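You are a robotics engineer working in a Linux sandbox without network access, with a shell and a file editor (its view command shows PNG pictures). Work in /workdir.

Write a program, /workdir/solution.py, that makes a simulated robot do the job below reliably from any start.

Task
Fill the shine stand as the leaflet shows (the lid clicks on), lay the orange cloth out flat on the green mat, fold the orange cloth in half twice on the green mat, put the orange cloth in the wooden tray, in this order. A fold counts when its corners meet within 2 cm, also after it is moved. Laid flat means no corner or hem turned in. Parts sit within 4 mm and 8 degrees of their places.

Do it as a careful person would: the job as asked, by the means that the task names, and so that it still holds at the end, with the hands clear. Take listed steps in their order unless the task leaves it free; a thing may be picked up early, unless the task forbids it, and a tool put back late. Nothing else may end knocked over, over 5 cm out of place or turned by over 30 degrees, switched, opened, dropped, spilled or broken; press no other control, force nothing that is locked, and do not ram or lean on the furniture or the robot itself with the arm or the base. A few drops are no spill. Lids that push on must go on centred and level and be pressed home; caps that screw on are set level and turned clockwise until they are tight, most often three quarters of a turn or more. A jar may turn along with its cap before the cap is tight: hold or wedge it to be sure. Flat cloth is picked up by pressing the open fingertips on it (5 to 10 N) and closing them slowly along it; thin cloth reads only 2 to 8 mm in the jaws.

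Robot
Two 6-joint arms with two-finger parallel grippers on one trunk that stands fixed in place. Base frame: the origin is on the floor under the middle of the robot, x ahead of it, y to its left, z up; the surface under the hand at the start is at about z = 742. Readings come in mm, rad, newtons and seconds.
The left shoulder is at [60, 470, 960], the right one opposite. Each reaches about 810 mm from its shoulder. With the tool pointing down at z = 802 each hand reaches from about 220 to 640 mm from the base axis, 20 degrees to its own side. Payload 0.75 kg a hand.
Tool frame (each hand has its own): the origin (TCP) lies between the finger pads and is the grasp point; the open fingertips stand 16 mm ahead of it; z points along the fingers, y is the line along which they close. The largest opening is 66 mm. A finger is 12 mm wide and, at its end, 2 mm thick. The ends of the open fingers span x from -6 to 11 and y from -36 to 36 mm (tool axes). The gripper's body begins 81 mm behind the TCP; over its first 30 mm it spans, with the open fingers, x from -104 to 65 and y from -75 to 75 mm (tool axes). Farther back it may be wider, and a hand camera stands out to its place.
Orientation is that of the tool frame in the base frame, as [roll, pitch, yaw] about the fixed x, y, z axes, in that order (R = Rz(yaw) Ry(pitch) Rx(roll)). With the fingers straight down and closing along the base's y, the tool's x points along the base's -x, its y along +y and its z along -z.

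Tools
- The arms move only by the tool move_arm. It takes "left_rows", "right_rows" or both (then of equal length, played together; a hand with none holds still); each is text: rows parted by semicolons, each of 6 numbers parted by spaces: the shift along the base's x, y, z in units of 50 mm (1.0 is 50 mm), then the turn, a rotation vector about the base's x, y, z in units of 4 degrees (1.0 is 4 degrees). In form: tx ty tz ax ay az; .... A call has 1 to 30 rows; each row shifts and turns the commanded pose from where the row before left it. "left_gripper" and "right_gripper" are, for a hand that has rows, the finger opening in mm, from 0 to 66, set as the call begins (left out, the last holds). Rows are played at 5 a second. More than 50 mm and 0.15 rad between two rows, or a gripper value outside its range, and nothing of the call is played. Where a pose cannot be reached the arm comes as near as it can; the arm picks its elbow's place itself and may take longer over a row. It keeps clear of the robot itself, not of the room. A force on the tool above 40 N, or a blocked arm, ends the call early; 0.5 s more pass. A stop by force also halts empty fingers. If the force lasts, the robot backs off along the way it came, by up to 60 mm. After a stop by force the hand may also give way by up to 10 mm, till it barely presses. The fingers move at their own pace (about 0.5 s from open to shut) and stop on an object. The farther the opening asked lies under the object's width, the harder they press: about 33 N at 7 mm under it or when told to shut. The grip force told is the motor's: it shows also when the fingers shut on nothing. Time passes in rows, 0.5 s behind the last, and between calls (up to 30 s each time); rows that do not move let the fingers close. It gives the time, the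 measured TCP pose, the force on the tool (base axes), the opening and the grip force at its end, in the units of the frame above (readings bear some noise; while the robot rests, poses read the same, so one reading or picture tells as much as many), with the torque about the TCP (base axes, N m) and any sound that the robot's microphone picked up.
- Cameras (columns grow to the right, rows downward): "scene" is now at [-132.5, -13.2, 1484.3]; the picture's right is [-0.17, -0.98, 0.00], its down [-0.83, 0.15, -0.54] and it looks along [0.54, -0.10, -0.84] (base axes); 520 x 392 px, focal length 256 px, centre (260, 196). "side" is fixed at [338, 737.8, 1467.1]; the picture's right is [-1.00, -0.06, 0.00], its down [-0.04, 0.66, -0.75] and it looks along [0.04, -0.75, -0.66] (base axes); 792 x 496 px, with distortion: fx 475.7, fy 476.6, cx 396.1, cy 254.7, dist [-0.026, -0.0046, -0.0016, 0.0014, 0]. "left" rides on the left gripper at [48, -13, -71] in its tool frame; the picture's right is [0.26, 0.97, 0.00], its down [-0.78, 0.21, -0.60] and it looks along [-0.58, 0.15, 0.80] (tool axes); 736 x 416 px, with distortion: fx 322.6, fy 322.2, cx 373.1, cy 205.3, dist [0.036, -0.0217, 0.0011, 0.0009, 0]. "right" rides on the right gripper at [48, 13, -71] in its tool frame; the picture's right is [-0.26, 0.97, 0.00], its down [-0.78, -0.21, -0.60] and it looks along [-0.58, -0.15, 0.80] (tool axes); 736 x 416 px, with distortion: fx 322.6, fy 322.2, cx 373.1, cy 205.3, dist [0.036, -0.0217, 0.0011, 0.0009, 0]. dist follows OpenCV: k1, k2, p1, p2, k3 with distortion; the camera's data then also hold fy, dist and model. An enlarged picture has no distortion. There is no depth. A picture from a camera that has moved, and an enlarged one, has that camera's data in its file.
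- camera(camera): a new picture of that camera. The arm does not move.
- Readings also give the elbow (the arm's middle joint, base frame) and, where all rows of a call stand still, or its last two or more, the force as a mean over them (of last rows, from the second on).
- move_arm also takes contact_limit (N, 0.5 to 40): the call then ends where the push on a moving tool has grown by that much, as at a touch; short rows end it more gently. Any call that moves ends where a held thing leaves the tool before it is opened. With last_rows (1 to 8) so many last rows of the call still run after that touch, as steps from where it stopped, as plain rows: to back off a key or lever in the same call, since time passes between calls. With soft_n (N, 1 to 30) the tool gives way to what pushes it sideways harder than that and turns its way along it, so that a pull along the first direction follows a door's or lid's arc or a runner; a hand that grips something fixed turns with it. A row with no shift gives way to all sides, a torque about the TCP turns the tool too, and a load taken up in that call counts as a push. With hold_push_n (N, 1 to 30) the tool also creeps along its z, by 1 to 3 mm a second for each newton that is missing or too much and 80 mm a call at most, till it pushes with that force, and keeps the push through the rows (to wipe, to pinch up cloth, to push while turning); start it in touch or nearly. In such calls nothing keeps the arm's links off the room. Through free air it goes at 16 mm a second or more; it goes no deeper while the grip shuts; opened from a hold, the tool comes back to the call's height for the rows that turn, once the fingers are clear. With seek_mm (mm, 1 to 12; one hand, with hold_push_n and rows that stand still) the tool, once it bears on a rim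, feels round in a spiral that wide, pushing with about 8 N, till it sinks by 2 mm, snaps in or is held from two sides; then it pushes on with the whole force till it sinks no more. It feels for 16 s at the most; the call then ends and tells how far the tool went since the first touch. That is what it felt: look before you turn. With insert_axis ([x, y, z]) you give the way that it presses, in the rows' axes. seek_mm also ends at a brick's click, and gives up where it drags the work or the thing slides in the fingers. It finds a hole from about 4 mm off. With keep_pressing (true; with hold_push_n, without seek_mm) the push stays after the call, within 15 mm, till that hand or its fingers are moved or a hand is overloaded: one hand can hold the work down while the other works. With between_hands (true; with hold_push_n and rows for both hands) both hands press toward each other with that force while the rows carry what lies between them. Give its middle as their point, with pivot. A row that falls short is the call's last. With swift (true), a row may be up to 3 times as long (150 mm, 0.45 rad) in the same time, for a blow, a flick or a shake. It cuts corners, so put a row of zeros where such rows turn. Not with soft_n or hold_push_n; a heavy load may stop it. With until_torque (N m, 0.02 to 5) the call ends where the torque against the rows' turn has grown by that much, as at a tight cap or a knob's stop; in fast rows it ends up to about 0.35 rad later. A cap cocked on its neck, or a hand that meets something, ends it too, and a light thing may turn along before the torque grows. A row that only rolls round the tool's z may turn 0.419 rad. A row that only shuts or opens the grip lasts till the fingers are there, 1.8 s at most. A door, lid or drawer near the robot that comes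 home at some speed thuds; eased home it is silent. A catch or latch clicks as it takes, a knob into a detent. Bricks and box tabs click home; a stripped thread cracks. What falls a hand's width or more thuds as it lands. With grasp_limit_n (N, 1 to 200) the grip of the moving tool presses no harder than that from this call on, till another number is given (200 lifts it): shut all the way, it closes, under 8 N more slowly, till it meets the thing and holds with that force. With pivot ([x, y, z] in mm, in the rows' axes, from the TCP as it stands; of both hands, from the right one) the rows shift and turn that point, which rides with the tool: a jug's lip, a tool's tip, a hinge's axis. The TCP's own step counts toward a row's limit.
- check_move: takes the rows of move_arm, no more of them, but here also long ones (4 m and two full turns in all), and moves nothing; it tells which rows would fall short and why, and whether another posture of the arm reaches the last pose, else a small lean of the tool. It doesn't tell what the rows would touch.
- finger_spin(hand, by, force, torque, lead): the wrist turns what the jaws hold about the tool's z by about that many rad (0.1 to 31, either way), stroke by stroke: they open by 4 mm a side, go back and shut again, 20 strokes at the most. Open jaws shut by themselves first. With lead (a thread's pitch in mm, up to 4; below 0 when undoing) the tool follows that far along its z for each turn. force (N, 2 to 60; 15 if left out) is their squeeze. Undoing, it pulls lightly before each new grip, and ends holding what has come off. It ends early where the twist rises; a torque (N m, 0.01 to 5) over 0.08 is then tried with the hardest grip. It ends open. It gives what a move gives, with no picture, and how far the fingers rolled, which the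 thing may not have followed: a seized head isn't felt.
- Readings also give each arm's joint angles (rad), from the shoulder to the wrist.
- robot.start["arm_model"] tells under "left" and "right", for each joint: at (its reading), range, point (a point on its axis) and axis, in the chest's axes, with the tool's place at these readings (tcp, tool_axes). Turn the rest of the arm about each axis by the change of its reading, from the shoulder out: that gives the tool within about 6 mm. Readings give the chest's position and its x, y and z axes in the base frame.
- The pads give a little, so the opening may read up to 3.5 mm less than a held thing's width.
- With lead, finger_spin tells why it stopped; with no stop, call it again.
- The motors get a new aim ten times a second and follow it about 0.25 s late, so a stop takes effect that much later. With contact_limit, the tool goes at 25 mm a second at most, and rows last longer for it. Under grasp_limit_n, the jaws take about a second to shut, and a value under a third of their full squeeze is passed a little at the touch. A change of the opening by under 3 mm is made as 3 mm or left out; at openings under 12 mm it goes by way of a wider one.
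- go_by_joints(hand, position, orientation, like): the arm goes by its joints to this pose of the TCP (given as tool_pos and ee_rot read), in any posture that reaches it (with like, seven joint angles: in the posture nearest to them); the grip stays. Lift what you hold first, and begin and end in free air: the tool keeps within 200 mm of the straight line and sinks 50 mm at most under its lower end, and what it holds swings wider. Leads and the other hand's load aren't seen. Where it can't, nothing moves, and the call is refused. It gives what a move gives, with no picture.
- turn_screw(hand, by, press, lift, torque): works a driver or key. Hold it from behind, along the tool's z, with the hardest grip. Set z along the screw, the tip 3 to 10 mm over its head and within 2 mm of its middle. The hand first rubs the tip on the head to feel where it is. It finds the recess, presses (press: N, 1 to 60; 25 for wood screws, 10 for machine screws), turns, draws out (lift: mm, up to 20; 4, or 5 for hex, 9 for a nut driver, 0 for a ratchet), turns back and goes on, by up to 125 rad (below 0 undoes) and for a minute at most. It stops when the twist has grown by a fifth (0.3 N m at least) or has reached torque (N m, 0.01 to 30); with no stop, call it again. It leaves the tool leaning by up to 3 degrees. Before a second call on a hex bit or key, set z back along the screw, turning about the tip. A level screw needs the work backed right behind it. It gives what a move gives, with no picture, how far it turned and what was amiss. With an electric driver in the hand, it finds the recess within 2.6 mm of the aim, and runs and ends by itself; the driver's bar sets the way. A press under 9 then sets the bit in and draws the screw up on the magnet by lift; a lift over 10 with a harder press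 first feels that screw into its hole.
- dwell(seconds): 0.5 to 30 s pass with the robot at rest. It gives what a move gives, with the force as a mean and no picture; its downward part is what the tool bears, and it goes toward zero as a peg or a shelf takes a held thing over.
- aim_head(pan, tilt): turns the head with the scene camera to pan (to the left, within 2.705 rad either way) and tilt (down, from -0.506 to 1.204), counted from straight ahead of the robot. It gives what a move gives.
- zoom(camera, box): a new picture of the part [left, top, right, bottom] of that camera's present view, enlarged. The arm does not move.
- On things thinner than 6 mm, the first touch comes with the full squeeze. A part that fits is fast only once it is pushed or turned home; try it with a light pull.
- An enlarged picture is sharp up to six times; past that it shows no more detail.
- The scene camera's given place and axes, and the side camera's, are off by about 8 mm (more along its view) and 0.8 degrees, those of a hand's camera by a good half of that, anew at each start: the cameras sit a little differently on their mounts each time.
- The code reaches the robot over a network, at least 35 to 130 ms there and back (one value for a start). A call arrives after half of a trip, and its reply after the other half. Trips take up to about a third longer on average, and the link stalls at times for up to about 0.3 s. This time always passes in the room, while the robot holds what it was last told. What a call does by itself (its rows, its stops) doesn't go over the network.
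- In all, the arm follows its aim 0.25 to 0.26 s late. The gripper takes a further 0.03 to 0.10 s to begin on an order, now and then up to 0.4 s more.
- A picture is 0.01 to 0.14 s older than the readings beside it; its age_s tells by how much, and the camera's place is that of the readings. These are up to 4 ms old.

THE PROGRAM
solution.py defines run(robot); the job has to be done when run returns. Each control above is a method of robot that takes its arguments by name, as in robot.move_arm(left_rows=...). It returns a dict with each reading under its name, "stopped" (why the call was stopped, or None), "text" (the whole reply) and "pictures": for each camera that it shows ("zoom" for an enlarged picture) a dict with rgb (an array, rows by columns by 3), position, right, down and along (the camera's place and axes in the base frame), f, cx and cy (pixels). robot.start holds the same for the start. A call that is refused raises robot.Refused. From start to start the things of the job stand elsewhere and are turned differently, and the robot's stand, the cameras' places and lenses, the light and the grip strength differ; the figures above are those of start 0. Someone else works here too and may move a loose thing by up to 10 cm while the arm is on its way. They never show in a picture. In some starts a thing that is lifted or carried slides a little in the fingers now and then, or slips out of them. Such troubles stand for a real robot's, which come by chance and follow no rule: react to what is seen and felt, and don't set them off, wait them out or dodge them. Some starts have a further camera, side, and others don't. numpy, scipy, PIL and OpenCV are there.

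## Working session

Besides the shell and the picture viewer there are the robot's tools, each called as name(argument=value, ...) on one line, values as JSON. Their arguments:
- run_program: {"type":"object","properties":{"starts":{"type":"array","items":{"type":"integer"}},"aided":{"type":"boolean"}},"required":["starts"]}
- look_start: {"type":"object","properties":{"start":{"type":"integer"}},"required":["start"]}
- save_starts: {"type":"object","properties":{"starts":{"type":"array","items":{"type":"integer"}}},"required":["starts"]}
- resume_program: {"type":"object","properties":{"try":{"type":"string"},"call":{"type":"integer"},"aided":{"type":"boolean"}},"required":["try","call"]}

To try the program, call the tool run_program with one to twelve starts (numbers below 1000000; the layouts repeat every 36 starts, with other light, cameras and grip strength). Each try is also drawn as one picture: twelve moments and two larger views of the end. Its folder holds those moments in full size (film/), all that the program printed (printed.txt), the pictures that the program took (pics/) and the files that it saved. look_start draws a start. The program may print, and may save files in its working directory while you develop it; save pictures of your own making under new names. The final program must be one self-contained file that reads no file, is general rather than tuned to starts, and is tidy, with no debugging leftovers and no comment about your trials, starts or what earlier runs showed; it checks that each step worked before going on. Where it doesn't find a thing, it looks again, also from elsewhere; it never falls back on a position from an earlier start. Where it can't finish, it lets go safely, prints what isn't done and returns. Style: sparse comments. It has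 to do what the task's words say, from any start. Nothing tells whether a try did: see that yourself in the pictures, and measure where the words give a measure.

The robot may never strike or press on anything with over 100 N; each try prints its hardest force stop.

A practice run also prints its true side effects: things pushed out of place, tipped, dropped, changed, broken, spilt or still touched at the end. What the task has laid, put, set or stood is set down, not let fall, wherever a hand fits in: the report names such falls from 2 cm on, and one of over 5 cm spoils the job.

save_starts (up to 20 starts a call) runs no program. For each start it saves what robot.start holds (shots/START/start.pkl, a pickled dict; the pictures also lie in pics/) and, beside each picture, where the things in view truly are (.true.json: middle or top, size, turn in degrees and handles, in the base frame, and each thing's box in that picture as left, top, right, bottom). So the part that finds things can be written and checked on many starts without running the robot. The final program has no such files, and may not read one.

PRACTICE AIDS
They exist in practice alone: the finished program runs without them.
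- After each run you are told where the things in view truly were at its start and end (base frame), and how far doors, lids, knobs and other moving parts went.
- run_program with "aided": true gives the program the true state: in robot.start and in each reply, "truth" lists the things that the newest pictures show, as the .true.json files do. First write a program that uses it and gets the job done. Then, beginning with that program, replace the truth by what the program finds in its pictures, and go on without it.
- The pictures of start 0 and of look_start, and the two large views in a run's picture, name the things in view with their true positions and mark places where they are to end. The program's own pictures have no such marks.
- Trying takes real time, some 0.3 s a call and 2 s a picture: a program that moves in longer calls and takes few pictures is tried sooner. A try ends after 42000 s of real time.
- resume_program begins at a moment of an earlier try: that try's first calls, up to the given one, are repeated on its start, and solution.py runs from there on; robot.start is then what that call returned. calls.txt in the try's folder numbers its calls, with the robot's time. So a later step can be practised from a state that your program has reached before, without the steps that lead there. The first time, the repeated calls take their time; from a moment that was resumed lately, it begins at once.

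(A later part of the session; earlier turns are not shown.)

```bash
cd /workdir; cat src/core.py
```

```text
import copy

import cv2
import numpy as np
from scipy import ndimage
from scipy.optimize import least_squares
from scipy.spatial.transform import Rotation

# ---------------------------------------------------------------- geometry (mm, rad)

UP = np.array([0.0, 0.0, 1.0])
TOOL_DOWN = np.diag([-1.0, 1.0, -1.0])
POSE_SCALE = np.array([1, 1, 1, 0.003, 0.003, 0.003])
MAT_Z = 742.0
TABLE_Z = MAT_Z - 2


def rot(vector):
    return cv2.Rodrigues(np.asarray(vector, float))[0]


def rotvec(matrix):
    return Rotation.from_matrix(matrix).as_rotvec()


def rot_y(angle):
    c, s = np.cos(angle), np.sin(angle)
    return np.array([[c, 0, s], [0, 1, 0], [-s, 0, c]])


def rot_z(angle):
    c, s = np.cos(angle), np.sin(angle)
    return np.array([[c, -s, 0], [s, c, 0], [0, 0, 1]])


def norm(vector):
    return np.linalg.norm(vector, axis=-1)


def unit(vector):
    vector = np.asarray(vector, float)
    return vector / (norm(vector)[..., None] + 1e-12)


def wrap(angle, period=2 * np.pi):
    return (angle + period / 2) % period - period / 2


def heading(vector):
    return np.arctan2(vector[1], vector[0])


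def towards(angle):
    return np.array([np.cos(angle), np.sin(angle), 0.0])


def at_height(point, z):
    return np.array([point[0], point[1], z], float)


def meet_level(origin, rays, z):
    return origin + rays * ((z - origin[2]) / np.minimum(rays[..., 2], -0.02))[..., None]


def segment(a, b, count):
    """Points along a line, and its direction at each."""
    a, b = np.array(a, float), np.array(b, float)
    steps = (np.arange(count)[:, None] + 0.5) / count
    return a + steps * (b - a), np.tile(unit(b - a), (count, 1))


def join(curves):
    return [np.concatenate(column) for column in zip(*curves)]


def rectangle(centre, half_x, half_y, count, trim=0.0):
    signs = np.array([[1, 1, 0], [-1, 1, 0], [-1, -1, 0], [1, -1, 0]])
    corners = centre + signs * [half_x, half_y, 0]
    return join(segment(a + trim * unit(b - a), b - trim * unit(b - a), count)
                for a, b in zip(corners, np.roll(corners, -1, 0)))


def circle(centre, radius, count):
    a = np.arange(count) * 2 * np.pi / count
    return (centre + radius * np.c_[np.cos(a), np.sin(a), 0 * a],
            np.c_[-np.sin(a), np.cos(a), 0 * a])


def box_distance(points, half, radius):
    """Signed distance in the plane from a rectangle that is grown by radius."""
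    out = np.abs(points[..., :2]) - half
    return norm(np.maximum(out, 0)) + np.minimum(out.max(-1), 0) - radius


class Pose:
    def __init__(self, position, axes=None):
        self.p = np.array(position, float)
        self.R = np.eye(3) if axes is None else axes

    def __matmul__(self, other):
        return Pose(self.apply(other.p), self.R @ other.R)

    def apply(self, points):
        return np.asarray(points, float) @ self.R.T + self.p

    def local(self, points):
        return (np.asarray(points, float) - self.p) @ self.R

    def inverse(self):
        return Pose(-self.p @ self.R, self.R.T)

    def shifted(self, shift):
        return Pose(self.p + shift, self.R)

    def moved(self, twist):
        return Pose(self.p + twist[:3], rot(twist[3:6]) @ self.R)

    def twist_to(self, other):
        return np.r_[other.p - self.p, rotvec(other.R @ self.R.T)]

    @property
    def yaw(self):
        return heading(self.R[:, 1]) - np.pi / 2


class Trouble(Exception):
    """A step that could not be done."""


# ---------------------------------------------------------------- pictures

class View:
    """A picture with the camera that took it."""

    def __init__(self, picture):
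        self.rgb = picture["rgb"]
        u, _, v = np.linalg.svd(np.c_[picture["right"], picture["down"], picture["along"]])
        self.pose = Pose(picture["position"], u @ v)
        self.focal = np.array([picture["f"], picture.get("fy", picture["f"])])
        self.centre = np.array([picture["cx"], picture["cy"]]) - 0.5
        self.dist = np.array(picture.get("dist", np.zeros(5)), float)
        self.size = np.array(self.rgb.shape[1::-1])
        self.hidden = np.zeros(self.rgb.shape[:2], np.uint8)

    def placed(self, pose):
        view = copy.copy(self)
        view.pose = pose
        return view

    def moved(self, twist):
        return self.placed(self.pose.moved(twist))

    def project(self, points):
        local = self.pose.local(points)
        depth = np.maximum(local[..., 2], 1e-3)
        x, y = local[..., 0] / depth, local[..., 1] / depth
        if self.dist.any():
            k1, k2, p1, p2, k3 = self.dist
            r = np.minimum(x * x + y * y, 2.2)
            gain = 1 + r * (k1 + r * (k2 + r * k3))
            a, b = np.clip(x, -2, 2), np.clip(y, -2, 2)
            x = x * gain + 2 * p1 * a * b + p2 * (r + 2 * a * a)
            y = y * gain + p1 * (r + 2 * b * b) + 2 * p2 * a * b
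        return np.stack([x, y], -1) * self.focal + self.centre

    def rays(self, pixels):
        flat = (np.asarray(pixels, float) - self.centre) / self.focal
        if self.dist.any():
            flat = cv2.undistortPoints(flat.reshape(-1, 1, 2), np.eye(3), self.dist).reshape(flat.shape)
        return np.concatenate([flat, np.ones(flat.shape[:-1] + (1,))], -1) @ self.pose.R.T

    def on_level(self, pixels, z):
        return meet_level(self.pose.p, self.rays(pixels), z)

    def inside(self, pixels, margin=0):
        return ((pixels >= margin) & (pixels <= self.size - 1 - margin)).all(-1)

    def scale(self, points):
        """Pixels to the millimetre."""
        return self.focal[0] / np.maximum(self.pose.local(points)[..., 2], 1.0)

    def across(self, points, tangents):
        """Pixels of points on a curve, and the curve's normals in the picture."""
        pixels = self.project(points)
        along = unit(self.project(points + 0.2 * tangents) - pixels)
        return pixels, np.c_[-along[:, 1], along[:, 0]]


def sample(image, pixels):
    shape = pixels.shape[:-1]
    grid = np.clip(pixels, -9999, 9999).reshape(-1, shape[-1], 2).astype(np.float32)
    values = cv2.remap(image, grid[..., 0], grid[..., 1], cv2.INTER_LINEAR, borderMode=cv2.BORDER_REPLICATE)
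    return values.reshape(shape + image.shape[2:])


def blur(image, sigma):
    return cv2.GaussianBlur(image.astype(np.float32), (0, 0), sigma)


def disc(radius):
    return cv2.getStructuringElement(cv2.MORPH_ELLIPSE, (2 * int(radius) + 1,) * 2)


def profiles(image, pixels, normals, offsets, spread=(0,)):
    """The image across a curve at each of its pixels, averaged a little along it."""
    along = np.c_[normals[:, 1], -normals[:, 0]][:, None]
    lines = pixels[:, None] + offsets[:, None] * normals[:, None]
    return np.mean([sample(image, lines + step * along) for step in spread], 0)


def peaks(scores, offsets):
    """Offset and height of the highest peak in each row."""
    best = np.clip(scores.argmax(1), 1, len(offsets) - 2)
    a, b, c = (scores[np.arange(len(scores)), best + k] for k in (-1, 0, 1))
    part = np.clip(0.5 * (a - c) / np.minimum(a - 2 * b + c, -1e-9), -1, 1)
    return offsets[best] + part * (offsets[1] - offsets[0]), np.where((b >= a) & (b >= c), b, 0)


def greenness(rgb):
    smooth = blur(rgb, 0.7) + 6
    red, green, blue = np.moveaxis(smooth, -1, 0)
    return (green - red - 2 * np.maximum(blue - 1.15 * green, 0)) / (green + red)


def largest_blob(mask):
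    count, labels, stats, _ = cv2.connectedComponentsWithStats(mask.astype(np.uint8))
    if count < 2:
        return np.zeros(mask.shape, np.uint8)
    return (labels == 1 + stats[1:, cv2.CC_STAT_AREA].argmax()).astype(np.uint8)


def outline(mask):
    contours = cv2.findContours(mask.astype(np.uint8), cv2.RETR_EXTERNAL, cv2.CHAIN_APPROX_NONE)[0]
    return max(contours, key=cv2.contourArea)[:, 0].astype(float)


def solve(residuals, start, scale, **options):
    """Robust least squares with steps sized by scale."""
    scale = np.asarray(scale, float)

    def jacobian(x):
        here = residuals(x)
        return np.array([(residuals(x + step) - here) / step.sum() for step in np.diag(scale * 0.1)]).T

    options = {"loss": "soft_l1", "max_nfev": 25, "xtol": 1e-4, "ftol": 1e-5, **options}
    return least_squares(residuals, start, jacobian, x_scale=scale, **options)


# ---------------------------------------------------------------- arms

UPPER_ARM, ELBOW_OFFSET, FOREARM, HAND = 305.85, 0.196, 300.0, 200.0
STIFFNESS = np.array([300e3, 300e3, 220e3, 100e3, 100e3, 30e3])  # N mm / rad
FINGERTIP = np.array([3.0, 0.0, 16.0])
# Calibration: joint zeros, camera shift and turn on its mount, shift of the shoulder.
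CALIBRATION_SPREAD = np.array([0.025, 0.01, 0.01, 0.05, 0.04, 0.05, 4, 4, 4, 0.008, 0.008, 0.008, 14, 14, 2.5])


class Arm:
    def __init__(self, side, start):
        self.side = side
        model = start["arm_model"][side]
        self.shoulder = np.round(np.add(model["point"][1], start["chest position"]))
        self.sense = np.sign(model["axis"][0][2])
        self.limits = np.delete(model["range"], 2, 0)
        self.calibration = np.zeros(15)
        # How far each joint's command has to lead it while it turns backward, and forward.
        self.lead = np.array([[-3, -26, -23, -4, -5, -8], [3, -4, 0, 4, 5, 8]]) / 1000
        self.drift = np.zeros(6)
        self.push = np.zeros(3)
        self.read(start)
        self.mount_as_read = self.reading.inverse() @ View(start["pictures"][side]).pose
        self.command = self.reading
        self.aim = self.pose

    def read(self, reply):
        axes = Rotation.from_euler("xyz", reply[self.side + "_ee_rot"]).as_matrix()
        self.reading = Pose(reply[self.side + "_tool_pos"], axes)
        self.cocked = reply[self.side + "_joint angles"][5] < 0  # the wrist is bent back
        self.joints = self.inverse(self.reading)
        self.opening = reply[self.side + "_opening"]
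        self.force = np.array(reply.get(self.side + "_mean force", reply[self.side + "_force"]))

    def chain(self, q):
        """Tool pose, and a point and the direction of each joint's axis."""
        waist = rot_z(self.sense * q[0])
        elbow = self.shoulder + waist @ rot_y(q[1] + ELBOW_OFFSET) @ UP * UPPER_ARM
        forearm = waist @ rot_y(q[1] + q[2]) @ rot_z(self.sense * q[3])
        wrist = elbow + forearm[:, 2] * FOREARM
        axes = forearm @ rot_y(q[4]) @ rot_z(self.sense * q[5])
        points = [self.shoulder, self.shoulder, elbow, wrist, wrist, wrist]
        directions = [self.sense * UP, waist[:, 1], waist[:, 1], self.sense * forearm[:, 2],
                      forearm[:, 1], self.sense * axes[:, 2]]
        return Pose(wrist + axes[:, 2] * HAND, axes), np.array(points), np.array(directions)

    def forward(self, q):
        return self.chain(q)[0]

    def inverse(self, pose):
        wrist = pose.p - pose.R[:, 2] * HAND - self.shoulder
        span = min(norm(wrist), UPPER_ARM + FOREARM - 0.01)
        lift = np.arccos((span ** 2 + UPPER_ARM ** 2 - FOREARM ** 2) / (2 * span * UPPER_ARM))
        bend = np.arccos((span ** 2 - UPPER_ARM ** 2 - FOREARM ** 2) / (2 * UPPER_ARM * FOREARM))
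        q0 = heading(wrist)
        q1 = np.arctan2(norm(wrist[:2]), wrist[2]) - lift - ELBOW_OFFSET
        q2 = bend + ELBOW_OFFSET
        m = (rot_z(q0) @ rot_y(q1 + q2)).T @ pose.R
        q3, q4, q5 = heading(m[:, 2]), np.arccos(np.clip(m[2, 2], -1, 1)), np.arctan2(m[2, 1], -m[2, 0])
        if self.cocked:
            q3, q4, q5 = wrap(q3 + np.pi), -q4, wrap(q5 + np.pi)
        return np.array([self.sense * q0, q1, q2, self.sense * q3, q4, self.sense * q5])

    def true_pose(self, q, calibration):
        return self.forward(q + calibration[:6]).shifted(calibration[12:])

    def mount(self, calibration):
        return self.mount_as_read.moved(calibration[6:12])

    def camera(self, q, calibration):
        return self.true_pose(q, calibration) @ self.mount(calibration)

    @property
    def pose(self):
        return self.true_pose(self.joints, self.calibration)

    def joints_for(self, pose):
        return self.inverse(pose.shifted(-self.calibration[12:])) - self.calibration[:6]

    def reaches(self, pose, margin=12.0):
        wrist = pose.p - pose.R[:, 2] * HAND - self.calibration[12:]
        return norm(wrist - self.shoulder) < UPPER_ARM + FOREARM - margin

    def overreach(self, wrists, ways):
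        """By about how many mm the wrist's places, with the tool along ways, lie beyond easy reach."""
        wrists = wrists - self.shoulder - self.calibration[12:]
        span, out = norm(wrists), unit(wrists * [1, 1, 0])
        lift = np.arccos(np.minimum(span / (UPPER_ARM + FOREARM), 1))
        pitch = np.arccos(wrists[..., 2] / span)
        forearm = out * np.sin(pitch + lift)[..., None] + UP * np.cos(pitch + lift)[..., None]
        bend = np.arccos(np.clip((forearm * ways).sum(-1), -1, 1))
        return np.max([0 * span, span - UPPER_ARM - FOREARM + 17, 200 * (0.2 - bend),
                       150 * (pitch - lift - ELBOW_OFFSET - self.calibration[1] - self.limits[1, 1] + 0.04)], 0)

    def can_take(self, pose):
        q = self.joints_for(pose)
        return (self.reaches(pose) and q[4] > 0.25
                and (q > self.limits[:, 0] + 0.08).all() and (q < self.limits[:, 1] - 0.08).all())

    def outward(self, point):
        return heading(np.asarray(point) - self.shoulder)

    def tool(self, point, yaw, lean=0.0):
        """The tool at point, turned by yaw, its fingers leaning away from the shoulder."""
        out = self.outward(point)
        return Pose(point, rot_z(out) @ rot_y(-lean) @ rot_z(yaw - out) @ TOOL_DOWN)

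    @property
    def home(self):
        return self.tool(self.shoulder + [230, 0, 70], 0.0)

    def eased(self, pose, margin=14.0):
        """The pose, leaning further where the arm would not reach it."""
        lean = rot(0.03 * np.cross(towards(self.outward(pose.p)), UP))
        for _ in range(50):
            if not self.reaches(pose, margin):
                pose = Pose(pose.p, lean @ pose.R)
        return pose

    def unwound(self, pose):
        """The pose, rolled back where the last joint would come to its end."""
        roll = self.joints[5] + wrap(self.joints_for(pose)[5] - self.joints[5])
        excess = roll - np.clip(roll, *(self.limits[5] + [0.07, -0.07]))
        return Pose(pose.p, pose.R @ rot_z(-self.sense * excess))

    def easy_tool(self, point, yaw, lean=0.0):
        return self.eased(self.tool(point, yaw, lean), 25)

    def straightened(self, pose, bend):
        """The pose, swung about the fingertips till the wrist is bent by just that much."""
        tip = pose.apply(FINGERTIP)
        line, long = tip - self.shoulder - self.calibration[12:], FOREARM + HAND + FINGERTIP[2]
        steeper = np.arccos((norm(line) ** 2 + long ** 2 - UPPER_ARM ** 2) / (2 * norm(line) * long))
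        way = rot((steeper + bend * FOREARM / long) * unit(np.cross(UP, line))) @ unit(line)
        axes = rot(unit(np.cross(pose.R[:, 2], way)) * np.arccos(pose.R[:, 2] @ way)) @ pose.R
        return Pose(tip - axes @ FINGERTIP, axes)

    def give(self, pose):
        """How far each joint yields to a force at the tool."""
        _, points, directions = self.chain(self.joints_for(pose))
        return np.cross(directions, pose.p - points) / STIFFNESS[:, None]

    def straining(self, pose, force):
        """The pose to aim at so as to push with force while held at pose."""
        return self.true_pose(self.joints_for(pose) + self.give(pose) @ force, self.calibration)

    def row(self, pose, push):
        """The next row, allowing for the sag, friction and give of the joints."""
        q, levers = self.joints_for(pose), self.give(pose)
        change = q - self.joints_for(self.aim) + levers @ (push - self.push)
        self.drift = np.clip(self.drift + change / 0.0015, -1, 1)
        backward, forward = self.lead[0] - [0, 0.02 * (np.sin(q[1]) - 0.2), 0, 0, 0, 0], self.lead[1]
        lead = backward + (forward - backward) * (self.drift + 1) / 2
        twist = self.command.twist_to(self.forward(q + lead + levers @ push))
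        twist /= max(1, norm(twist[:3]) / 49.5, norm(twist[3:]) / 0.148)
        self.command, self.aim, self.push = self.command.moved(twist), pose, push
        return " ".join("%.5f" % v for v in np.r_[twist[:3] / 50, np.degrees(twist[3:]) / 4])

    def learn(self):
        """Adapts the leads to what a move in free air fell short by."""
        miss = np.clip(self.joints_for(self.aim) - self.joints, -0.008, 0.008)
        self.lead += 0.45 * miss * np.array([self.drift < -0.7, self.drift > 0.7])

    def restart(self, command):
        self.aim, self.command, self.push, self.drift = self.pose, command, np.zeros(3), np.zeros(6)

    def line(self, start, goal, count):
        """Poses along a straight line; the tool turns the way that the wrist allows."""
        def split(pose):
            swing = np.cross(-UP, pose.R[:, 2])
            swing = unit(swing) * np.arccos(np.clip(-pose.R[2, 2], -1, 1))
            out = self.outward(pose.p)
            return np.r_[pose.p, swing, out + wrap(Pose(pose.p, rot(-swing) @ pose.R).yaw - out)]

        a, b = split(start), split(goal)
        if abs(wrap(b[6] - a[6])) < 1:
            b[6] = a[6] + wrap(b[6] - a[6])
        count = max(count, int(np.ceil(norm((b - a)[3:]) / 0.125)))
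        return [Pose(v[:3], rot(v[3:6]) @ rot_z(v[6]) @ TOOL_DOWN) for v in np.linspace(a, b, count + 1)[1:]]


class Rig:
    """The robot, in a frame in which the mat lies level."""

    def __init__(self, robot):
        self.robot = robot
        self.left, self.right = self.arms = [Arm(side, robot.start) for side in ("left", "right")]
        self.head, self.obstacles = None, []
        self.reply = robot.start
        self.snaps = 0

    def take(self, reply):
        self.reply = reply
        self.snaps += any(line.startswith("heard") and ("snap" in line or "click" in line)
                          for line in reply["text"].splitlines())
        for arm in self.arms:
            arm.read(reply)
        return reply

    def play(self, paths, grip=None, push=None, free=True, **options):
        """Plays equally long lists of poses; each hand's push (N) goes over to push on the way."""
        count = len(next(iter(paths.values())))
        pushes = {arm: np.linspace(arm.push, np.zeros(3) if push is None else push, count + 1)[1:] for arm in paths}
        for first in range(0, count, 30):
            call = dict(options)
            for arm, poses in paths.items():
                rows = map(arm.row, poses[first:first + 30], pushes[arm][first:first + 30])
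                call[arm.side + "_rows"] = ";".join(rows)
                if grip is not None:
                    call[arm.side + "_gripper"] = float(grip[arm] if isinstance(grip, dict) else grip)
            reply = self.take(self.robot.move_arm(**call))
            if reply["stopped"] or "out of reach" in reply["text"]:
                for arm in paths:
                    self.jump(arm, arm.pose.shifted(2 * UP), arm.cocked)
                return False
        if free and push is None:
            for arm in paths:
                arm.learn()
        return True

    def move(self, routes, step=40.0, rows=1, rest=0, **options):
        """Moves each hand through its list of poses in straight lines, step mm a row."""
        paths = {arm: [arm.aim] for arm in routes}
        for goals in zip(*routes.values()):
            legs = [(arm, paths[arm][-1], goal) for arm, goal in zip(routes, goals)]
            count = max(len(arm.line(a, b, max(rows, int(np.ceil(norm(b.p - a.p) / step))))) for arm, a, b in legs)
            for arm, a, b in legs:
                paths[arm] += arm.line(a, b, count)
        return self.play({arm: path[1:] + path[-1:] * rest for arm, path in paths.items()}, **options)

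    def settle(self, goals, tolerance=1.0, tries=4):
        """Corrects the hands in free air until they are at their goals."""
        for _ in range(tries):
            off = [arm for arm, goal in goals.items()
                   if norm(arm.pose.twist_to(goal) * [1, 1, 0.5, 50, 50, 20]) > tolerance]
            if not off:
                break
            for arm in off:
                arm.aim, arm.drift = arm.pose, np.zeros(6)
            self.move({arm: [goals[arm]] for arm in off}, step=10, rest=1)

    def jump(self, arm, pose, cocked=False):
        """An absolute move, after which the commanded pose is known."""
        arm.cocked = cocked
        q = arm.joints_for(pose) + arm.lead.mean(0)
        command = arm.forward(q)
        try:
            done = not self.take(self.robot.go_by_joints(
                hand=arm.side, position=command.p.tolist(), like=np.insert(q, 2, 0).tolist(),
                orientation=Rotation.from_matrix(command.R).as_euler("xyz").tolist()))["stopped"]
        except self.robot.Refused:
            done = False
            arm.read(self.reply)
        arm.restart(command if done else arm.reading)
        return done

    def jump_near(self, arm, pose, cocked=False):
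        shifts = [0, 0, 0], [0, -30, 40], [30, -60, 80], [-40, 0, 100]
        return any(self.jump(arm, pose.shifted(shift), cocked) for shift in shifts)

    def park(self, *arms):
        for arm in arms or self.arms:
            if arm.cocked or abs(arm.joints[3] + arm.joints[5]) > 2.8:
                self.jump_near(arm, arm.home)
        self.move({arm: [arm.home] for arm in arms or self.arms})

    def head_view(self, point, radius):
        """An enlarged picture from the head that reaches radius mm to each side of point."""
        size = self.head.size
        half = np.minimum(radius * self.head.scale(point) * size / size[0], size / 2)
        centre = np.clip(self.head.project(point), half, size - half)
        box = [float(v) for v in np.r_[centre - half, centre + half]]
        return View(self.robot.zoom(camera="scene", box=box)["pictures"]["zoom"]).placed(self.head.pose)
```

```bash
cd /workdir; cat runs/094_start368/log.txt | cut -c1-220 | tail -120; ls runs/094_start368 runs/094_start368/film | head -100
```

```text
state filled at call 150
still 1615 5
shut 160 l 4.1 3.7 -0.1 F7 -8 9 o2.4 r 0.1 1.5 0.1 F-2 -1 12 o2.4
lift 161 l 6.6 0.4 5.3 F4 -7 -3 o2.4 r 0.6 2.1 -1.4 F0 -1 -2 o2.4
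NOTE flat0 FL,FR,NR,NL [[147,193,2],[180,-95,2],[-164,-152,1],[-202,140,1]] seen 
RESULT flat 0.99 [290,349,294,353]
state flat0 at call 171
still 1935 24
is_flat [301,354,289,357] [1,3,2,2] [87,88,92,79] 0 1.017
NOTE flat FL,FR,NR,NL [[147,193,2],[180,-95,2],[-169,-153,1],[-205,143,1]] seen 
RESULT flat 1.0 [290,354,298,356]
state flat at call 184
is_flat [301,354,289,357] [1,3,2,2] [87,88,92,79] 0 1.017
still 1904 19
shut 193 l 5.4 1.0 0.3 F2 -3 11 o2.4 r 1.1 0.4 -0.5 F0 -1 12 o2.4
lift 194 l 2.4 1.9 0.9 F0 0 -3 o2.4 r 0.8 1.0 -0.0 F1 0 -3 o2.4
NOTE lay1 FL,FR,NR,NL [[-51,168,1],[-55,-122,1],[183,-144,147],[187,147,148]] seen [[-51,169],[-55,-121]]
gaps 1 [[-6,2],[-4,-10]]
is_folded [302,184,305,177] 0
NOTE fold1 FL,FR,NR,NL [[-196,219,1],[-193,-73,1],[-196,-82,1],[-188,215,3]] seen 
RESULT f1 xy 9 3d 9 [[7, -4, 2], [-3, -8, 0]]
state fold1 at call 205
still 1352 0
STOPPED 214 stopped in row 26 (left hand): the force on the tool passed its limit at 40 N (the readings are from after the stop); the commanded pose is now the measured one
SAY turn a move was cut short
still 1466 15
still 1245 14
shut 241 l -1.1 -1.5 -0.1 F1 -3 12 o7.5 r -0.6 -3.2 -0.9 F-1 0 9 o3.7
lift 242 l -0.2 -2.0 2.4 F1 -3 -4 o3.4 r 4.2 -1.2 2.7 F1 0 -3 o2.4
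SAY spread both layers came up
still 1162 18
shut 256 l -1.0 -1.2 -0.1 F3 -5 11 o6.1 r -0.6 0.9 -1.1 F2 0 9 o3.1
lift 257 l -0.1 -1.3 0.7 F1 0 -4 o3.1 r -0.5 3.4 1.8 F0 0 -3 o3.1
NOTE flat0 FL,FR,NR,NL [[-52,-38,1],[-176,-141,1],[-151,-153,5],[-182,134,1]] seen 
RESULT flat 0.45 [161,28,289,216]
state flat0 at call 267
SAY flatten the cloth does not lie flat
still 1312 1
shut 278 l 5.3 2.8 0.2 F1 1 12 o3.7 r 1.3 2.0 0.5 F1 2 9 o5.1
lift 279 l 1.7 0.2 3.8 F1 -2 -3 o3.4 r 1.4 1.6 2.5 F0 0 -3 o4.1
NOTE turn_over FL,FR,NR,NL [[-98,233,-1],[-131,-62,1],[-73,-89,8],[-51,189,13]] seen 
state turn_over at call 287
still 1155 0
TEXT close 291 gap 999 body 138 stand 20
TEXT close 292 gap 999 body 138 stand 20
TEXT close 293 gap 999 body 138 stand 20
shut 294 l -0.3 0.1 -1.5 F-2 3 10 o3.1 r 0.5 -1.6 -0.7 F0 1 10 o3.7
lift 295 l -0.2 -0.9 0.1 F0 0 -4 o2.7 r 2.7 -0.4 2.0 F0 0 -3 o2.7
NOTE turn_over FL,FR,NR,NL [[-59,199,3],[-68,-95,3],[-167,-95,1],[-160,202,2]] seen 
state turn_over at call 303
still 1260 1
shut 310 l 4.6 0.8 0.0 F3 -3 12 o2.4 r 0.7 -1.6 -0.4 F1 -1 10 o2.4
lift 311 l 1.7 0.4 1.9 F2 -2 -2 o2.0 r 2.6 0.7 4.0 F0 0 -3 o2.4
NOTE flat0 FL,FR,NR,NL [[123,211,1],[181,-81,1],[-168,-150,1],[-215,139,1]] seen 
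RESULT flat 1.0 [298,356,293,346]
state flat0 at call 321
still 1976 21
is_flat [300,354,299,352] [1,3,2,2] [89,94,80,85] 0 1.023
NOTE flat FL,FR,NR,NL [[123,211,1],[181,-81,1],[-167,-150,1],[-225,142,2]] seen 
RESULT flat 1.0 [298,355,298,355]
state flat at call 332
is_flat [300,354,299,352] [1,3,2,2] [89,94,80,85] 0 1.023
still 1914 30
shut 339 l 6.4 2.8 0.3 F-1 3 12 o3.1 r 0.3 1.1 -0.5 F1 -1 12 o2.4
lift 340 l 3.7 2.8 -1.0 F0 1 -3 o2.4 r -0.2 2.5 1.4 F-1 -1 -4 o2.4
NOTE lay1 FL,FR,NR,NL [[-54,162,1],[-56,-135,1],[182,-145,143],[185,139,150]] seen [[-55,163],[-57,-135]]
gaps 1 [[-5,0],[2,-1]]
is_folded [298,181,306,174] 43
NOTE fold1 FL,FR,NR,NL [[-197,211,1],[-195,-87,1],[-186,-92,1],[-193,199,3]] seen 
RESULT f1 xy 13 3d 13 [[3, -12, 2], [8, -5, 0]]
state fold1 at call 351
still 1464 4
NOTE turn FL,FR,NR,NL [[-133,-63,1],[165,-79,1],[171,-71,1],[-120,-59,4]] seen 
state turn at call 362
still 1078 2
TR l0 [[43,163,1],[-255,173,1],[-261,165,1],[30,158,4]] tip [-5,2,9] lag [1,1,0] F [-5,8,3] [25.8, 0.0]
TR l1 [[43,163,1],[-255,173,1],[-261,165,1],[30,158,4]] tip [-5,20,9] lag [2,1,-1] F [7,-10,-2] [25.5, 0.0]
TR l2 [[44,160,1],[-253,166,1],[-258,159,1],[33,155,4]] tip [-5,21,9] lag [1,1,-1] F [6,-9,-1] [3.1, 0.0]
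shut 382 l 1.2 1.3 -0.7 F6 -9 -1 o3.1
TR t0 [[-1,1,1],[297,-4,1],[302,3,1],[10,5,4]] tip [41,102,2] lag [-3,0,-1] F [-1,0,12] [3.1, 0.0]
TR up [[2,0,1],[301,-7,1],[306,1,1],[13,6,4]] span 129 [-11,7,0]
TR t1 [[1,1,1],[300,-7,1],[305,1,1],[12,7,4]] tip [69,85,22] lag [-1,0,-2] F [-2,-2,4] [3.1, 66.0]
TR t2 [[32,-8,23],[297,-3,1],[302,4,1],[28,7,28]] tip [54,45,37] lag [0,0,3] F [2,2,-4] [3.1, 66.0]
TR t3 [[30,10,29],[297,-3,1],[302,4,1],[19,25,25]] tip [29,50,31] lag [1,0,0] F [-2,0,2] [3.1, 66.0]
TR held [9,-1] [[-8,2,26],[-11,0,15]] 2.0
NOTE held FL,FR,NR,NL [[36,22,37],[296,-3,1],[302,4,1],[39,29,29]] seen 
TEXT close 402 gap 26 body -0 stand 69
TR t1 [[0,5,1],[296,-2,1],[302,5,1],[9,15,4]] tip [69,96,25] lag [-1,0,0] F [-3,-2,2] [3.1, 66.0]
TR t2 [[25,-1,30],[296,-2,1],[302,5,1],[21,13,29]] tip [53,49,34] lag [-1,-2,0] F [2,3,-5] [3.1, 66.0]
TR t3 [[17,12,30],[296,-2,1],[301,5,1],[15,26,27]] tip [30,57,32] lag [2,1,1] F [-3,-1,2] [3.1, 66.0]
TR held [10,26] [[8,0,32],[-7,2,28]] 2.4
NOTE held FL,FR,NR,NL [[19,22,41],[294,-2,1],[300,5,1],[34,26,40]] seen 
sw1 415 l 0.3 -1.5 -1.0 F6 -10 -3 o3.1 r 0.0 0.0 0.0 F-3 -2 1 o2.4
TR sw1 [[2,26,78],[279,13,1],[284,21,1],[19,27,79]]
NOTE apex FL,FR,NR,NL [[-242,-40,120],[-5,-7,1],[0,1,1],[-230,-48,104]] seen 
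TR drift [-38,-3] [[-12,167],[-5,166]]
TR low [[11,7,64],[-4,-3,1],[2,1,1],[-15,2,60]]
TR set [[-12,4,34],[-6,-3,1],[0,0,1],[-38,-3,31]] tip [-18,27,13] lag [1,0,-1] F [-3,-1,2] [21.8, 2.0]
TR out [[-12,-11,11],[-7,-4,1],[-1,-3,1],[-36,-12,9]] tip [-19,-11,22] lag [1,-1,1] F [4,1,-4] [21.8, 14.3]
is_folded2 [157,190] 0.84 0 0 [-6,-12,0]
NOTE fold2 FL,FR,NR,NL [[-12,-11,11],[-7,-4,1],[-1,-3,1],[-36,-12,9]] seen 
RESULT f2 xy 36 3d 37 [[-12,-11,11],[-7,-4,1],[-1,-3,1],[-36,-12,9]]
state fold2 at call 436
tray 1.0 [ -30.1 -349.8   -2. ]
still 1160 0
NOTE face FL,FR,NR,NL [[53,167,9],[45,169,1],[43,175,1],[58,142,8]] seen 
RESULT face xy 36 3d 37
state face at call 449
tray 1.0 [ -30.1 -349.7   -2. ]
still 903 0
TR r0 [[88,129,4],[81,133,1],[79,139,2],[94,106,8]] tip [1,2,13] lag [1,1,1] F [-4,-2,4] [0.0, 25.8]
TR r1 [[88,129,4],[81,133,1],[79,139,2],[94,106,8]] tip [1,27,14] lag [1,0,1] F [-4,-1,2] [0.0, 25.8]
TR r2 [[88,129,4],[81,133,1],[79,139,2],[94,106,7]] tip [1,27,14] lag [1,0,1] F [-4,0,2] [0.0, 3.4]
shut 468 r 1.2 0.3 0.9 F-4 0 2 o3.4
tray 0.82 [ -30.4 -350.2   -2. ]
TR tow xy 31 3d 32 [[90,101,7],[77,106,4],[79,106,5],[93,79,8]]
NOTE tray FL,FR,NR,NL [[57,-283,7],[42,-280,4],[44,-279,5],[61,-305,7]] seen 
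RESULT stow xy 31 3d 32 [[57,-283,7],[42,-280,4],[44,-279,5],[61,-305,7]]
in tray -28 [192,161]
DONE
runs/094_start368:
calls.txt
face.pkl
filled.pkl
film
film.png
flat.pkl
flat0.pkl
fold1.pkl
fold2.pkl
k01 wax tin near.pkl
k02 wax tin held.pkl
k03 wax tin placed.pkl
k04 tin lid near.pkl
k05 tin lid held.pkl
k06 tin lid placed.pkl
k07 brush near.pkl
k08 brush held.pkl
k09 brush placed.pkl
k10 bottle near.pkl
k11 bottle held.pkl
k12 bottle placed.pkl
k13 dauber near.pkl
k14 dauber held.pkl
k15 dauber placed.pkl
k16 flat0.pkl
k17 flat.pkl
k18 lay1.pkl
k19 fold1.pkl
k20 flat0.pkl
k21 turn_over.pkl
k22 turn_over.pkl
k23 flat0.pkl
k24 flat.pkl
k25 lay1.pkl
k26 fold1.pkl
k27 turn.pkl
k28 l0.pkl
k29 l1.pkl
k30 l2.pkl
k31 t0.pkl
k32 t1.pkl
k33 t2.pkl
k34 t3.pkl
k35 held.pkl
k36 t1.pkl
k37 t2.pkl
k38 t3.pkl
k39 held.pkl
k40 apex.pkl
k41 set.pkl
k42 out.pkl
k43 fold2.pkl
k44 face.pkl
k45 r0.pkl
k46 r1.pkl
k47 r2.pkl
k48 tray.pkl
log.txt
pics
printed.txt
solution.py
turn.pkl
turn_over.pkl
v_apex.png
v_face.png
v_flat.png
v_flat0.png
v_fold1.png
v_fold2.png
v_gl.png
v_gr.png
v_h2.png
v_held.png
v_hl.png
v_hr.png
v_in.png
v_l0.png
v_l1.png
v_l2.png
v_lay1.png
v_lowh.png
v_lowl.png
v_lowr.png
v_out.png
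v_r0.png
v_r1.png
v_r2.png
v_set.png
v_stand.png
v_sw1.png
v_t0.png
v_t1.png
v_t2.png
v_t3.png
v_tray.png
v_turn.png
v_turn_over.png
v_up.png
```

```bash
cd /workdir; sed -n 205,220p runs/094_start368/calls.txt | cut -c1-400; ls runs/094_start368/pics | sed -n 1,400p | tr '\n' ' '; cat runs/094_start368/printed.txt | head -30; cat src/devlib.py
```

```text
205 297.1 s zoom
206 300.4 s move_arm
207 301.6 s move_arm
208 302.6 s move_arm
209 303.5 s move_arm
210 304.5 s move_arm
211 304.6 s zoom
212 305.8 s move_arm
213 306.7 s move_arm
214 312.6 s move_arm
215 313.4 s go_by_joints
216 314.2 s go_by_joints
217 316.8 s move_arm
218 319.5 s move_arm
219 323.3 s move_arm
220 323.3 s zoom
000_left.json 000_left.png 000_right.json 000_right.png 000_scene.json 000_scene.png 000_side.json 000_side.png 006_scene.json 006_scene.png 007_zoom.json 007_zoom.png 009_left.json 009_left.png 010_right.json 010_right.png 013_left.json 013_left.png 014_right.json 014_right.png 016_left.json 016_left.png 017_right.json 017_right.png 020_left.json 020_left.png 021_right.json 021_right.png 023_left.json 023_left.png 024_right.json 024_right.png 027_left.json 027_left.png 028_right.json 028_right.png 030_left.json 030_left.png 031_right.json 031_right.png 034_side.json 034_side.png 035_zoom.json 035_zoom.png 036_zoom.json 036_zoom.png 038_left.json 038_left.png 041_left.json 041_left.png 043_zoom.json 043_zoom.png 046_left.json 046_left.png 053_left.json 053_left.png 054_zoom.json 054_zoom.png 064_left.json 064_left.png 067_zoom.json 067_zoom.png 068_zoom.json 068_zoom.png 071_left.json 071_left.png 080_left.json 080_left.png 081_zoom.json 081_zoom.png 097_left.json 097_left.png 100_zoom.json 100_zoom.png 101_zoom.json 101_zoom.png 104_left.json 104_left.png 111_left.json 111_left.png 112_zoom.json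 112_zoom.png 122_left.json 122_left.png 124_zoom.json 124_zoom.png 125_zoom.json 125_zoom.png 128_left.json 128_left.png 136_left.json 136_left.png 137_zoom.json 137_zoom.png 146_left.json 146_left.png 148_zoom.json 148_zoom.png 149_zoom.json 149_zoom.png 152_left.json 152_left.png 160_left.json 160_left.png 161_zoom.json 161_zoom.png 172_left.json 172_left.png 174_zoom.json 174_zoom.png 175_zoom.json 175_zoom.png 176_zoom.json 176_zoom.png 183_zoom.json 183_zoom.png 199_zoom.json 199_zoom.png 206_zoom.json 206_zoom.png 213_zoom.json 213_zoom.png 220_zoom.json 220_zoom.png 229_zoom.json 229_zoom.png 237_zoom.json 237_zoom.png 243_zoom.json 243_zoom.png 253_zoom.json 253_zoom.png 260_zoom.json 260_zoom.png 266_zoom.json 266_zoom.png 273_zoom.json 273_zoom.png 284_zoom.json 284_zoom.png 289_zoom.json 289_zoom.png 305_zoom.json 305_zoom.png 307_zoom.json 307_zoom.png 313_zoom.json 313_zoom.png 326_zoom.json 326_zoom.png 330_zoom.json 330_zoom.png 344_zoom.json 344_zoom.png 348_zoom.json 348_zoom.png 363_zoom.json 363_zoom.png 367_zoom.json 367_zoom.png 375_zoom.json 375_zoom.png 379_zoom.json 379_zoom.png 387_zoom.json 387_zoom.png 395_zoom.json 395_zoom.png 400_zoom.json 400_zoom.png 406_zoom.json 406_zoom.png 414_zoom.json 414_zoom.png 421_left.json 421_left.png 423_left.json 423_left.png 424_zoom.json 424_zoom.png 426_left.json 426_left.png 427_zoom.json 427_zoom.png 429_right.json 429_right.png 432_zoom.json 432_zoom.png 433_zoom.json 433_zoom.png 438_right.json 438_right.png 439_zoom.json 439_zoom.png 441_right.json 441_right.png 443_right.json 443_right.png 445_zoom.json 445_zoom.png 451_right.json 451_right.png 452_zoom.json 452_zoom.png 454_right.json 454_right.png 456_right.json 456_right.png 458_zoom.json 458_zoom.png 461_zoom.json 461_zoom.png 465_zoom.json 465_zoom.png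 467_right.json 467_right.png 468_left.json 468_left.png 469_zoom.json 469_zoom.png 476_right.json 476_right.png 479_right.json 479_right.png 483_zoom.json 483_zoom.png 484_zoom.json 484_zoom.png 485_zoom.json 485_zoom.png 490_zoom.json 490_zoom.png 497_zoom.json 497_zoom.png 498_zoom.json 498_zoom.png 504_zoom.json 504_zoom.png 510_right.json 510_right.png 512_right.json 512_right.png 513_zoom.json 513_zoom.png 515_right.json 515_right.png 516_zoom.json 516_zoom.png 521_zoom.json 521_zoom.png 523_zoom.json 523_zoom.png 528_zoom.json 528_zoom.png Laying the cloth out again: a move was cut short
Trying again: both layers came up
Laying the cloth out again: the cloth does not lie flat
The job is done.
import os,pickle,time,sys
from core import *
np.set_printoptions(precision=1,suppress=True,linewidth=190)
class Proxy:
    "records every call, for offline work"
    def __init__(s,robot): s._r=robot; s.start=robot.start; s.Refused=robot.Refused; s.calls=[]; s.truth={t['name']:t for t in robot.start.get('truth',[])}
    def __getattr__(s,n):
        f=getattr(s._r,n)
        def g(**k):
            try: r=f(**k)
            except s.Refused as e: log('REFUSED',len(s.calls),n,e); raise
            s.calls.append((n,k,r))
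            if r.get('pictures'): s.truth.update({t['name']:t for t in r.get('truth',[])})
            if r['stopped']: log('STOPPED',len(s.calls),r['stopped'])
            if not r.get('pictures'):
                for l in r['text'].split('\n'):
                    if not l.startswith(('t:','left_','right_','left joints','right joints','chest','head pan','stops so far')) and l.strip() and l!=r['stopped']: log('TEXT',len(s.calls),l[:200])
            return r
        return g
_f=None
def log(*a,**k):
    global _f
    if _f is None: _f=open('log.txt','w')
    print(*a,file=_f,flush=True,**k)
def save_state(rig,name,**extra):
    r=rig.robot; rig.robot=None
    pickle.dump((rig,extra),open(name+'.pkl','wb')); rig.robot=r; log('state',name,'at call',len(r.calls))
def load_state(robot,path):
    rig,extra=pickle.load(open(path,'rb')); rig.robot=robot; rig.snaps=0; return rig,extra
def cloth_truth(rig,mat,tag=''):
    v=rig.head_view(mat.p-[25,0,0],310); t=rig.robot.truth['orange cloth']; c=np.array(t['own_corners'])
    log(tag,len(rig.robot.calls),'cloth',(c-at_height(mat.p,0)).astype(int).tolist(),t['lies_open'],t['top_z'],'sides',norm(c-np.roll(c,-1,0)))
    return c
def peek(rig,p,r=150):
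    if 'side' not in SIDE: return
    v=SIDE['side']; c=v.project(p); h=r*v.scale(p)*np.array([1,.63])
    rig.robot.zoom(camera='side',box=[float(x) for x in np.r_[c-h,c+h]])
SIDE={}
def side_init(rig):
    try: SIDE['side']=View(rig.robot.camera(camera='side')['pictures']['side'])
    except Exception as e: log('no side',e)
S6=[1,1,1,57,57,57]
def st(rig,tag,*arms):
    log(tag,len(rig.robot.calls),*['%s %.1f %.1f %.1f F%d %d %d o%.1f'%(a.side[0],*a.aim.twist_to(a.pose)[:3],*a.force.round(),a.opening) for a in arms or rig.arms])
def begin(robot):
    from calib import find_mat,calibrate_hands
    robot=Proxy(robot); rig=Rig(robot); path='/workdir/cache/%d.pkl'%start_no()
    if os.path.exists(path):
        old,ex=pickle.load(open(path,'rb')); mat,tm=ex['mat'],ex['true_mat']; rig.head=old.head
        for a,b in zip(rig.arms,old.arms): a.calibration=b.calibration; a.lead=b.lead
        for arm in rig.arms: rig.jump(arm,arm.home)
        rig.take(robot.aim_head(pan=-0.06,tilt=0.88)); rig.take(robot.dwell(seconds=.5))
        from calib import fit_grid
        rig.head=rig.head.placed(fit_grid(rig.head_view(mat.p-[25,0,0],310),mat,(8,4,2))[0].pose)
    else:
        for arm in rig.arms: rig.jump(arm,arm.home)
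        mat=find_mat(rig); tm=np.array(robot.truth['green mat']['top'])
        calibrate_hands(rig,mat); rig.park(); save_state(rig,'cal',mat=mat,true_mat=tm)
    from calib import recentre
    mat=recentre(rig,mat); side_init(rig); TM.append(tm)
    return rig,mat
TM=[]
def resume(robot,path):
    rig,ex=load_state(Proxy(robot),'/workdir/runs/'+path+'.pkl'); TM.append(ex['true_mat']); side_init(rig); return rig,ex['mat']
def checkpoint(rig,mat,name): save_state(rig,name,mat=mat,true_mat=TM[0])
def start_no(): return int(os.getcwd().split('start')[-1].split('_')[0])
def ctruth(rig,tag=''):
    t=rig.robot.truth.get('orange cloth')
    if not t or not TM: return
    c=np.array(t['own_corners'])-TM[0]
    log(tag,len(rig.robot.calls),'TRUE',c.astype(int).tolist(),t['lies_open'],t['top_z'],'sides',norm(c-np.roll(c,-1,0)))
    return c
NAMES={'wax tin':'small wax tin','tin lid':'blue tin lid','bottle':'white lotion bottle','dauber':'dauber','brush':'red shine brush'}
def ptruth(rig,mat,kind,pose):
    t=rig.robot.truth.get(NAMES[kind.name])
    if not t or not TM: return ''
    return 'TRUE %.1f %.1f %.1f t%d'%(*(mat.apply(np.array(t['centre'])-TM[0])-pose.apply([0,0,kind.height/2])),t['tilt'])
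KEPT=[]
def keep(name,*a):
    KEPT.append(name); pickle.dump(a,open('k%02d %s.pkl'%(len(KEPT),name),'wb'))

_play=Rig.play
def _checked(self,paths,**k):
    from clear import hand_points,Solid
    from scipy.spatial import cKDTree
    P=hand_points(40); B=Solid(Pose([-120,0,0]),(300,700),0,870); n=len(next(iter(paths.values()))); gap=body=stand=999
    for i in list(range(0,n,2))+[n-1]:
        a,b=[(paths[x][i] if x in paths else x.aim).apply(P) for x in self.arms]
        gap=min(gap,cKDTree(a).query(b[::2],distance_upper_bound=60)[0].min()); body=min(body,B.distance(a).min(),B.distance(b).min())
        if VS or self.obstacles: stand=min(stand,*[S.distance(np.r_[a,b]).min() for S in VS or self.obstacles])
    if gap<1 or body<0 or stand<20: log('TEXT close',len(self.robot.calls),'gap %.0f body %.0f stand %.0f'%(gap,body,stand))
    return _play(self,paths,**k)
Rig.play=_checked
def spread(c,n):
    if c is None: return ''
    d=c[:,None]-c[None]
    if n==1: d=np.array([c[3]-c[0],c[2]-c[1]])
    return 'xy %.0f 3d %.0f'%(norm(d[...,:2]).max(),norm(d).max())+(' %s'%d.astype(int).tolist() if n==1 else '')
def snap(rig,name,point,radius):
    v=rig.head_view(point,radius); cv2.imwrite('v_%s.png'%name,v.rgb[...,::-1]); return v
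def sidesnap(rig,name,p,r):
    if 'side' not in SIDE: return
    v=SIDE['side']; c=v.project(p); h=r*v.scale(p)*np.array([1,.63])
    cv2.imwrite('v_%s.png'%name,rig.robot.zoom(camera='side',box=[float(x) for x in np.r_[c-h,c+h]])['pictures']['zoom']['rgb'][...,::-1])

def true_corners(f): return f.mat.apply(np.array(f.rig.robot.truth['orange cloth']['own_corners'])-TM[0])
def I(v): return str(np.round(v).astype(int).tolist()).replace(' ','')
def note(f,name,shape,F,pts=()):
    cv2.imwrite('v_%s.png'%name,shape.view.rgb[...,::-1]); c=true_corners(f); keep(name,shape.view,f.mat,F,c)
    log('NOTE',name,'FL,FR,NR,NL',I(F.local(c)),'seen',I(F.local(pts)[:,:2]) if len(pts) else '')

VS=[]
def virtual_stand(mat):
    from things import BOTTLE_POCKET,BUSH,TIN_POCKET,SLOT
    from clear import Solid,post
    S=mat@Pose([25.5,325,0])
    VS[:]=[Solid(S,(65,90),0,758),post(S.apply([*BOTTLE_POCKET,0]),16,818),post(S.apply([*BUSH,0]),13,854),post(S.apply([*TIN_POCKET,0]),27,782),Solid(S@Pose([*SLOT,0]),(17,55),0,780)]
def again(f,step,s):
    from cloth import Mishap
    for k in range(3):
        try: return step(s)
        except Mishap as e:
            log('TROUBLE',step.__name__,e)
            if 'pinch' not in str(e) and 'moved' not in str(e): raise
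            f.rig.move({a:[a.aim.shifted(-UP*15*(a.opening<15))] for a in f.rig.arms},step=10)
            f.rig.move({a:[a.aim.shifted(UP*110)] for a in f.rig.arms},grip=40,step=15); f.rig.park(); s=f.see()
    raise Trouble('gave up')

def away(rig):
    "fewer things in view at the end"
    rig.robot.aim_head(pan=-2.6,tilt=-.4)
    if min(a.opening for a in rig.arms)>15: rig.move({a:[a.tool(a.shoulder+[420,0,330],0,1.5)] for a in rig.arms})
Arm.cocked=False; Rig.obstacles=[]

def report(f,step,s):
    name=dict(spread='flat0',flatten='flat',fold_once='fold1',fold_again='fold2',stow='tray').get(step,step); c=true_corners(f)
    note(f,name,s,f.place if name=='fold2' else f.mat)
    if 'flat' in name: log('RESULT flat',f.rig.robot.truth['orange cloth']['lies_open'],I(norm(c-np.roll(c,-1,0))))
    if name=='fold1': log('RESULT f1',spread(c,1))
    if name=='fold2': log('RESULT f2',spread(c,2),I(f.place.local(c)))
    if name=='face': log('RESULT face',spread(c,2))
    if name=='tray': log('RESULT stow',spread(c,2),I(f.mat.local(c)))
    else: checkpoint(f.rig,f.mat,name)
```

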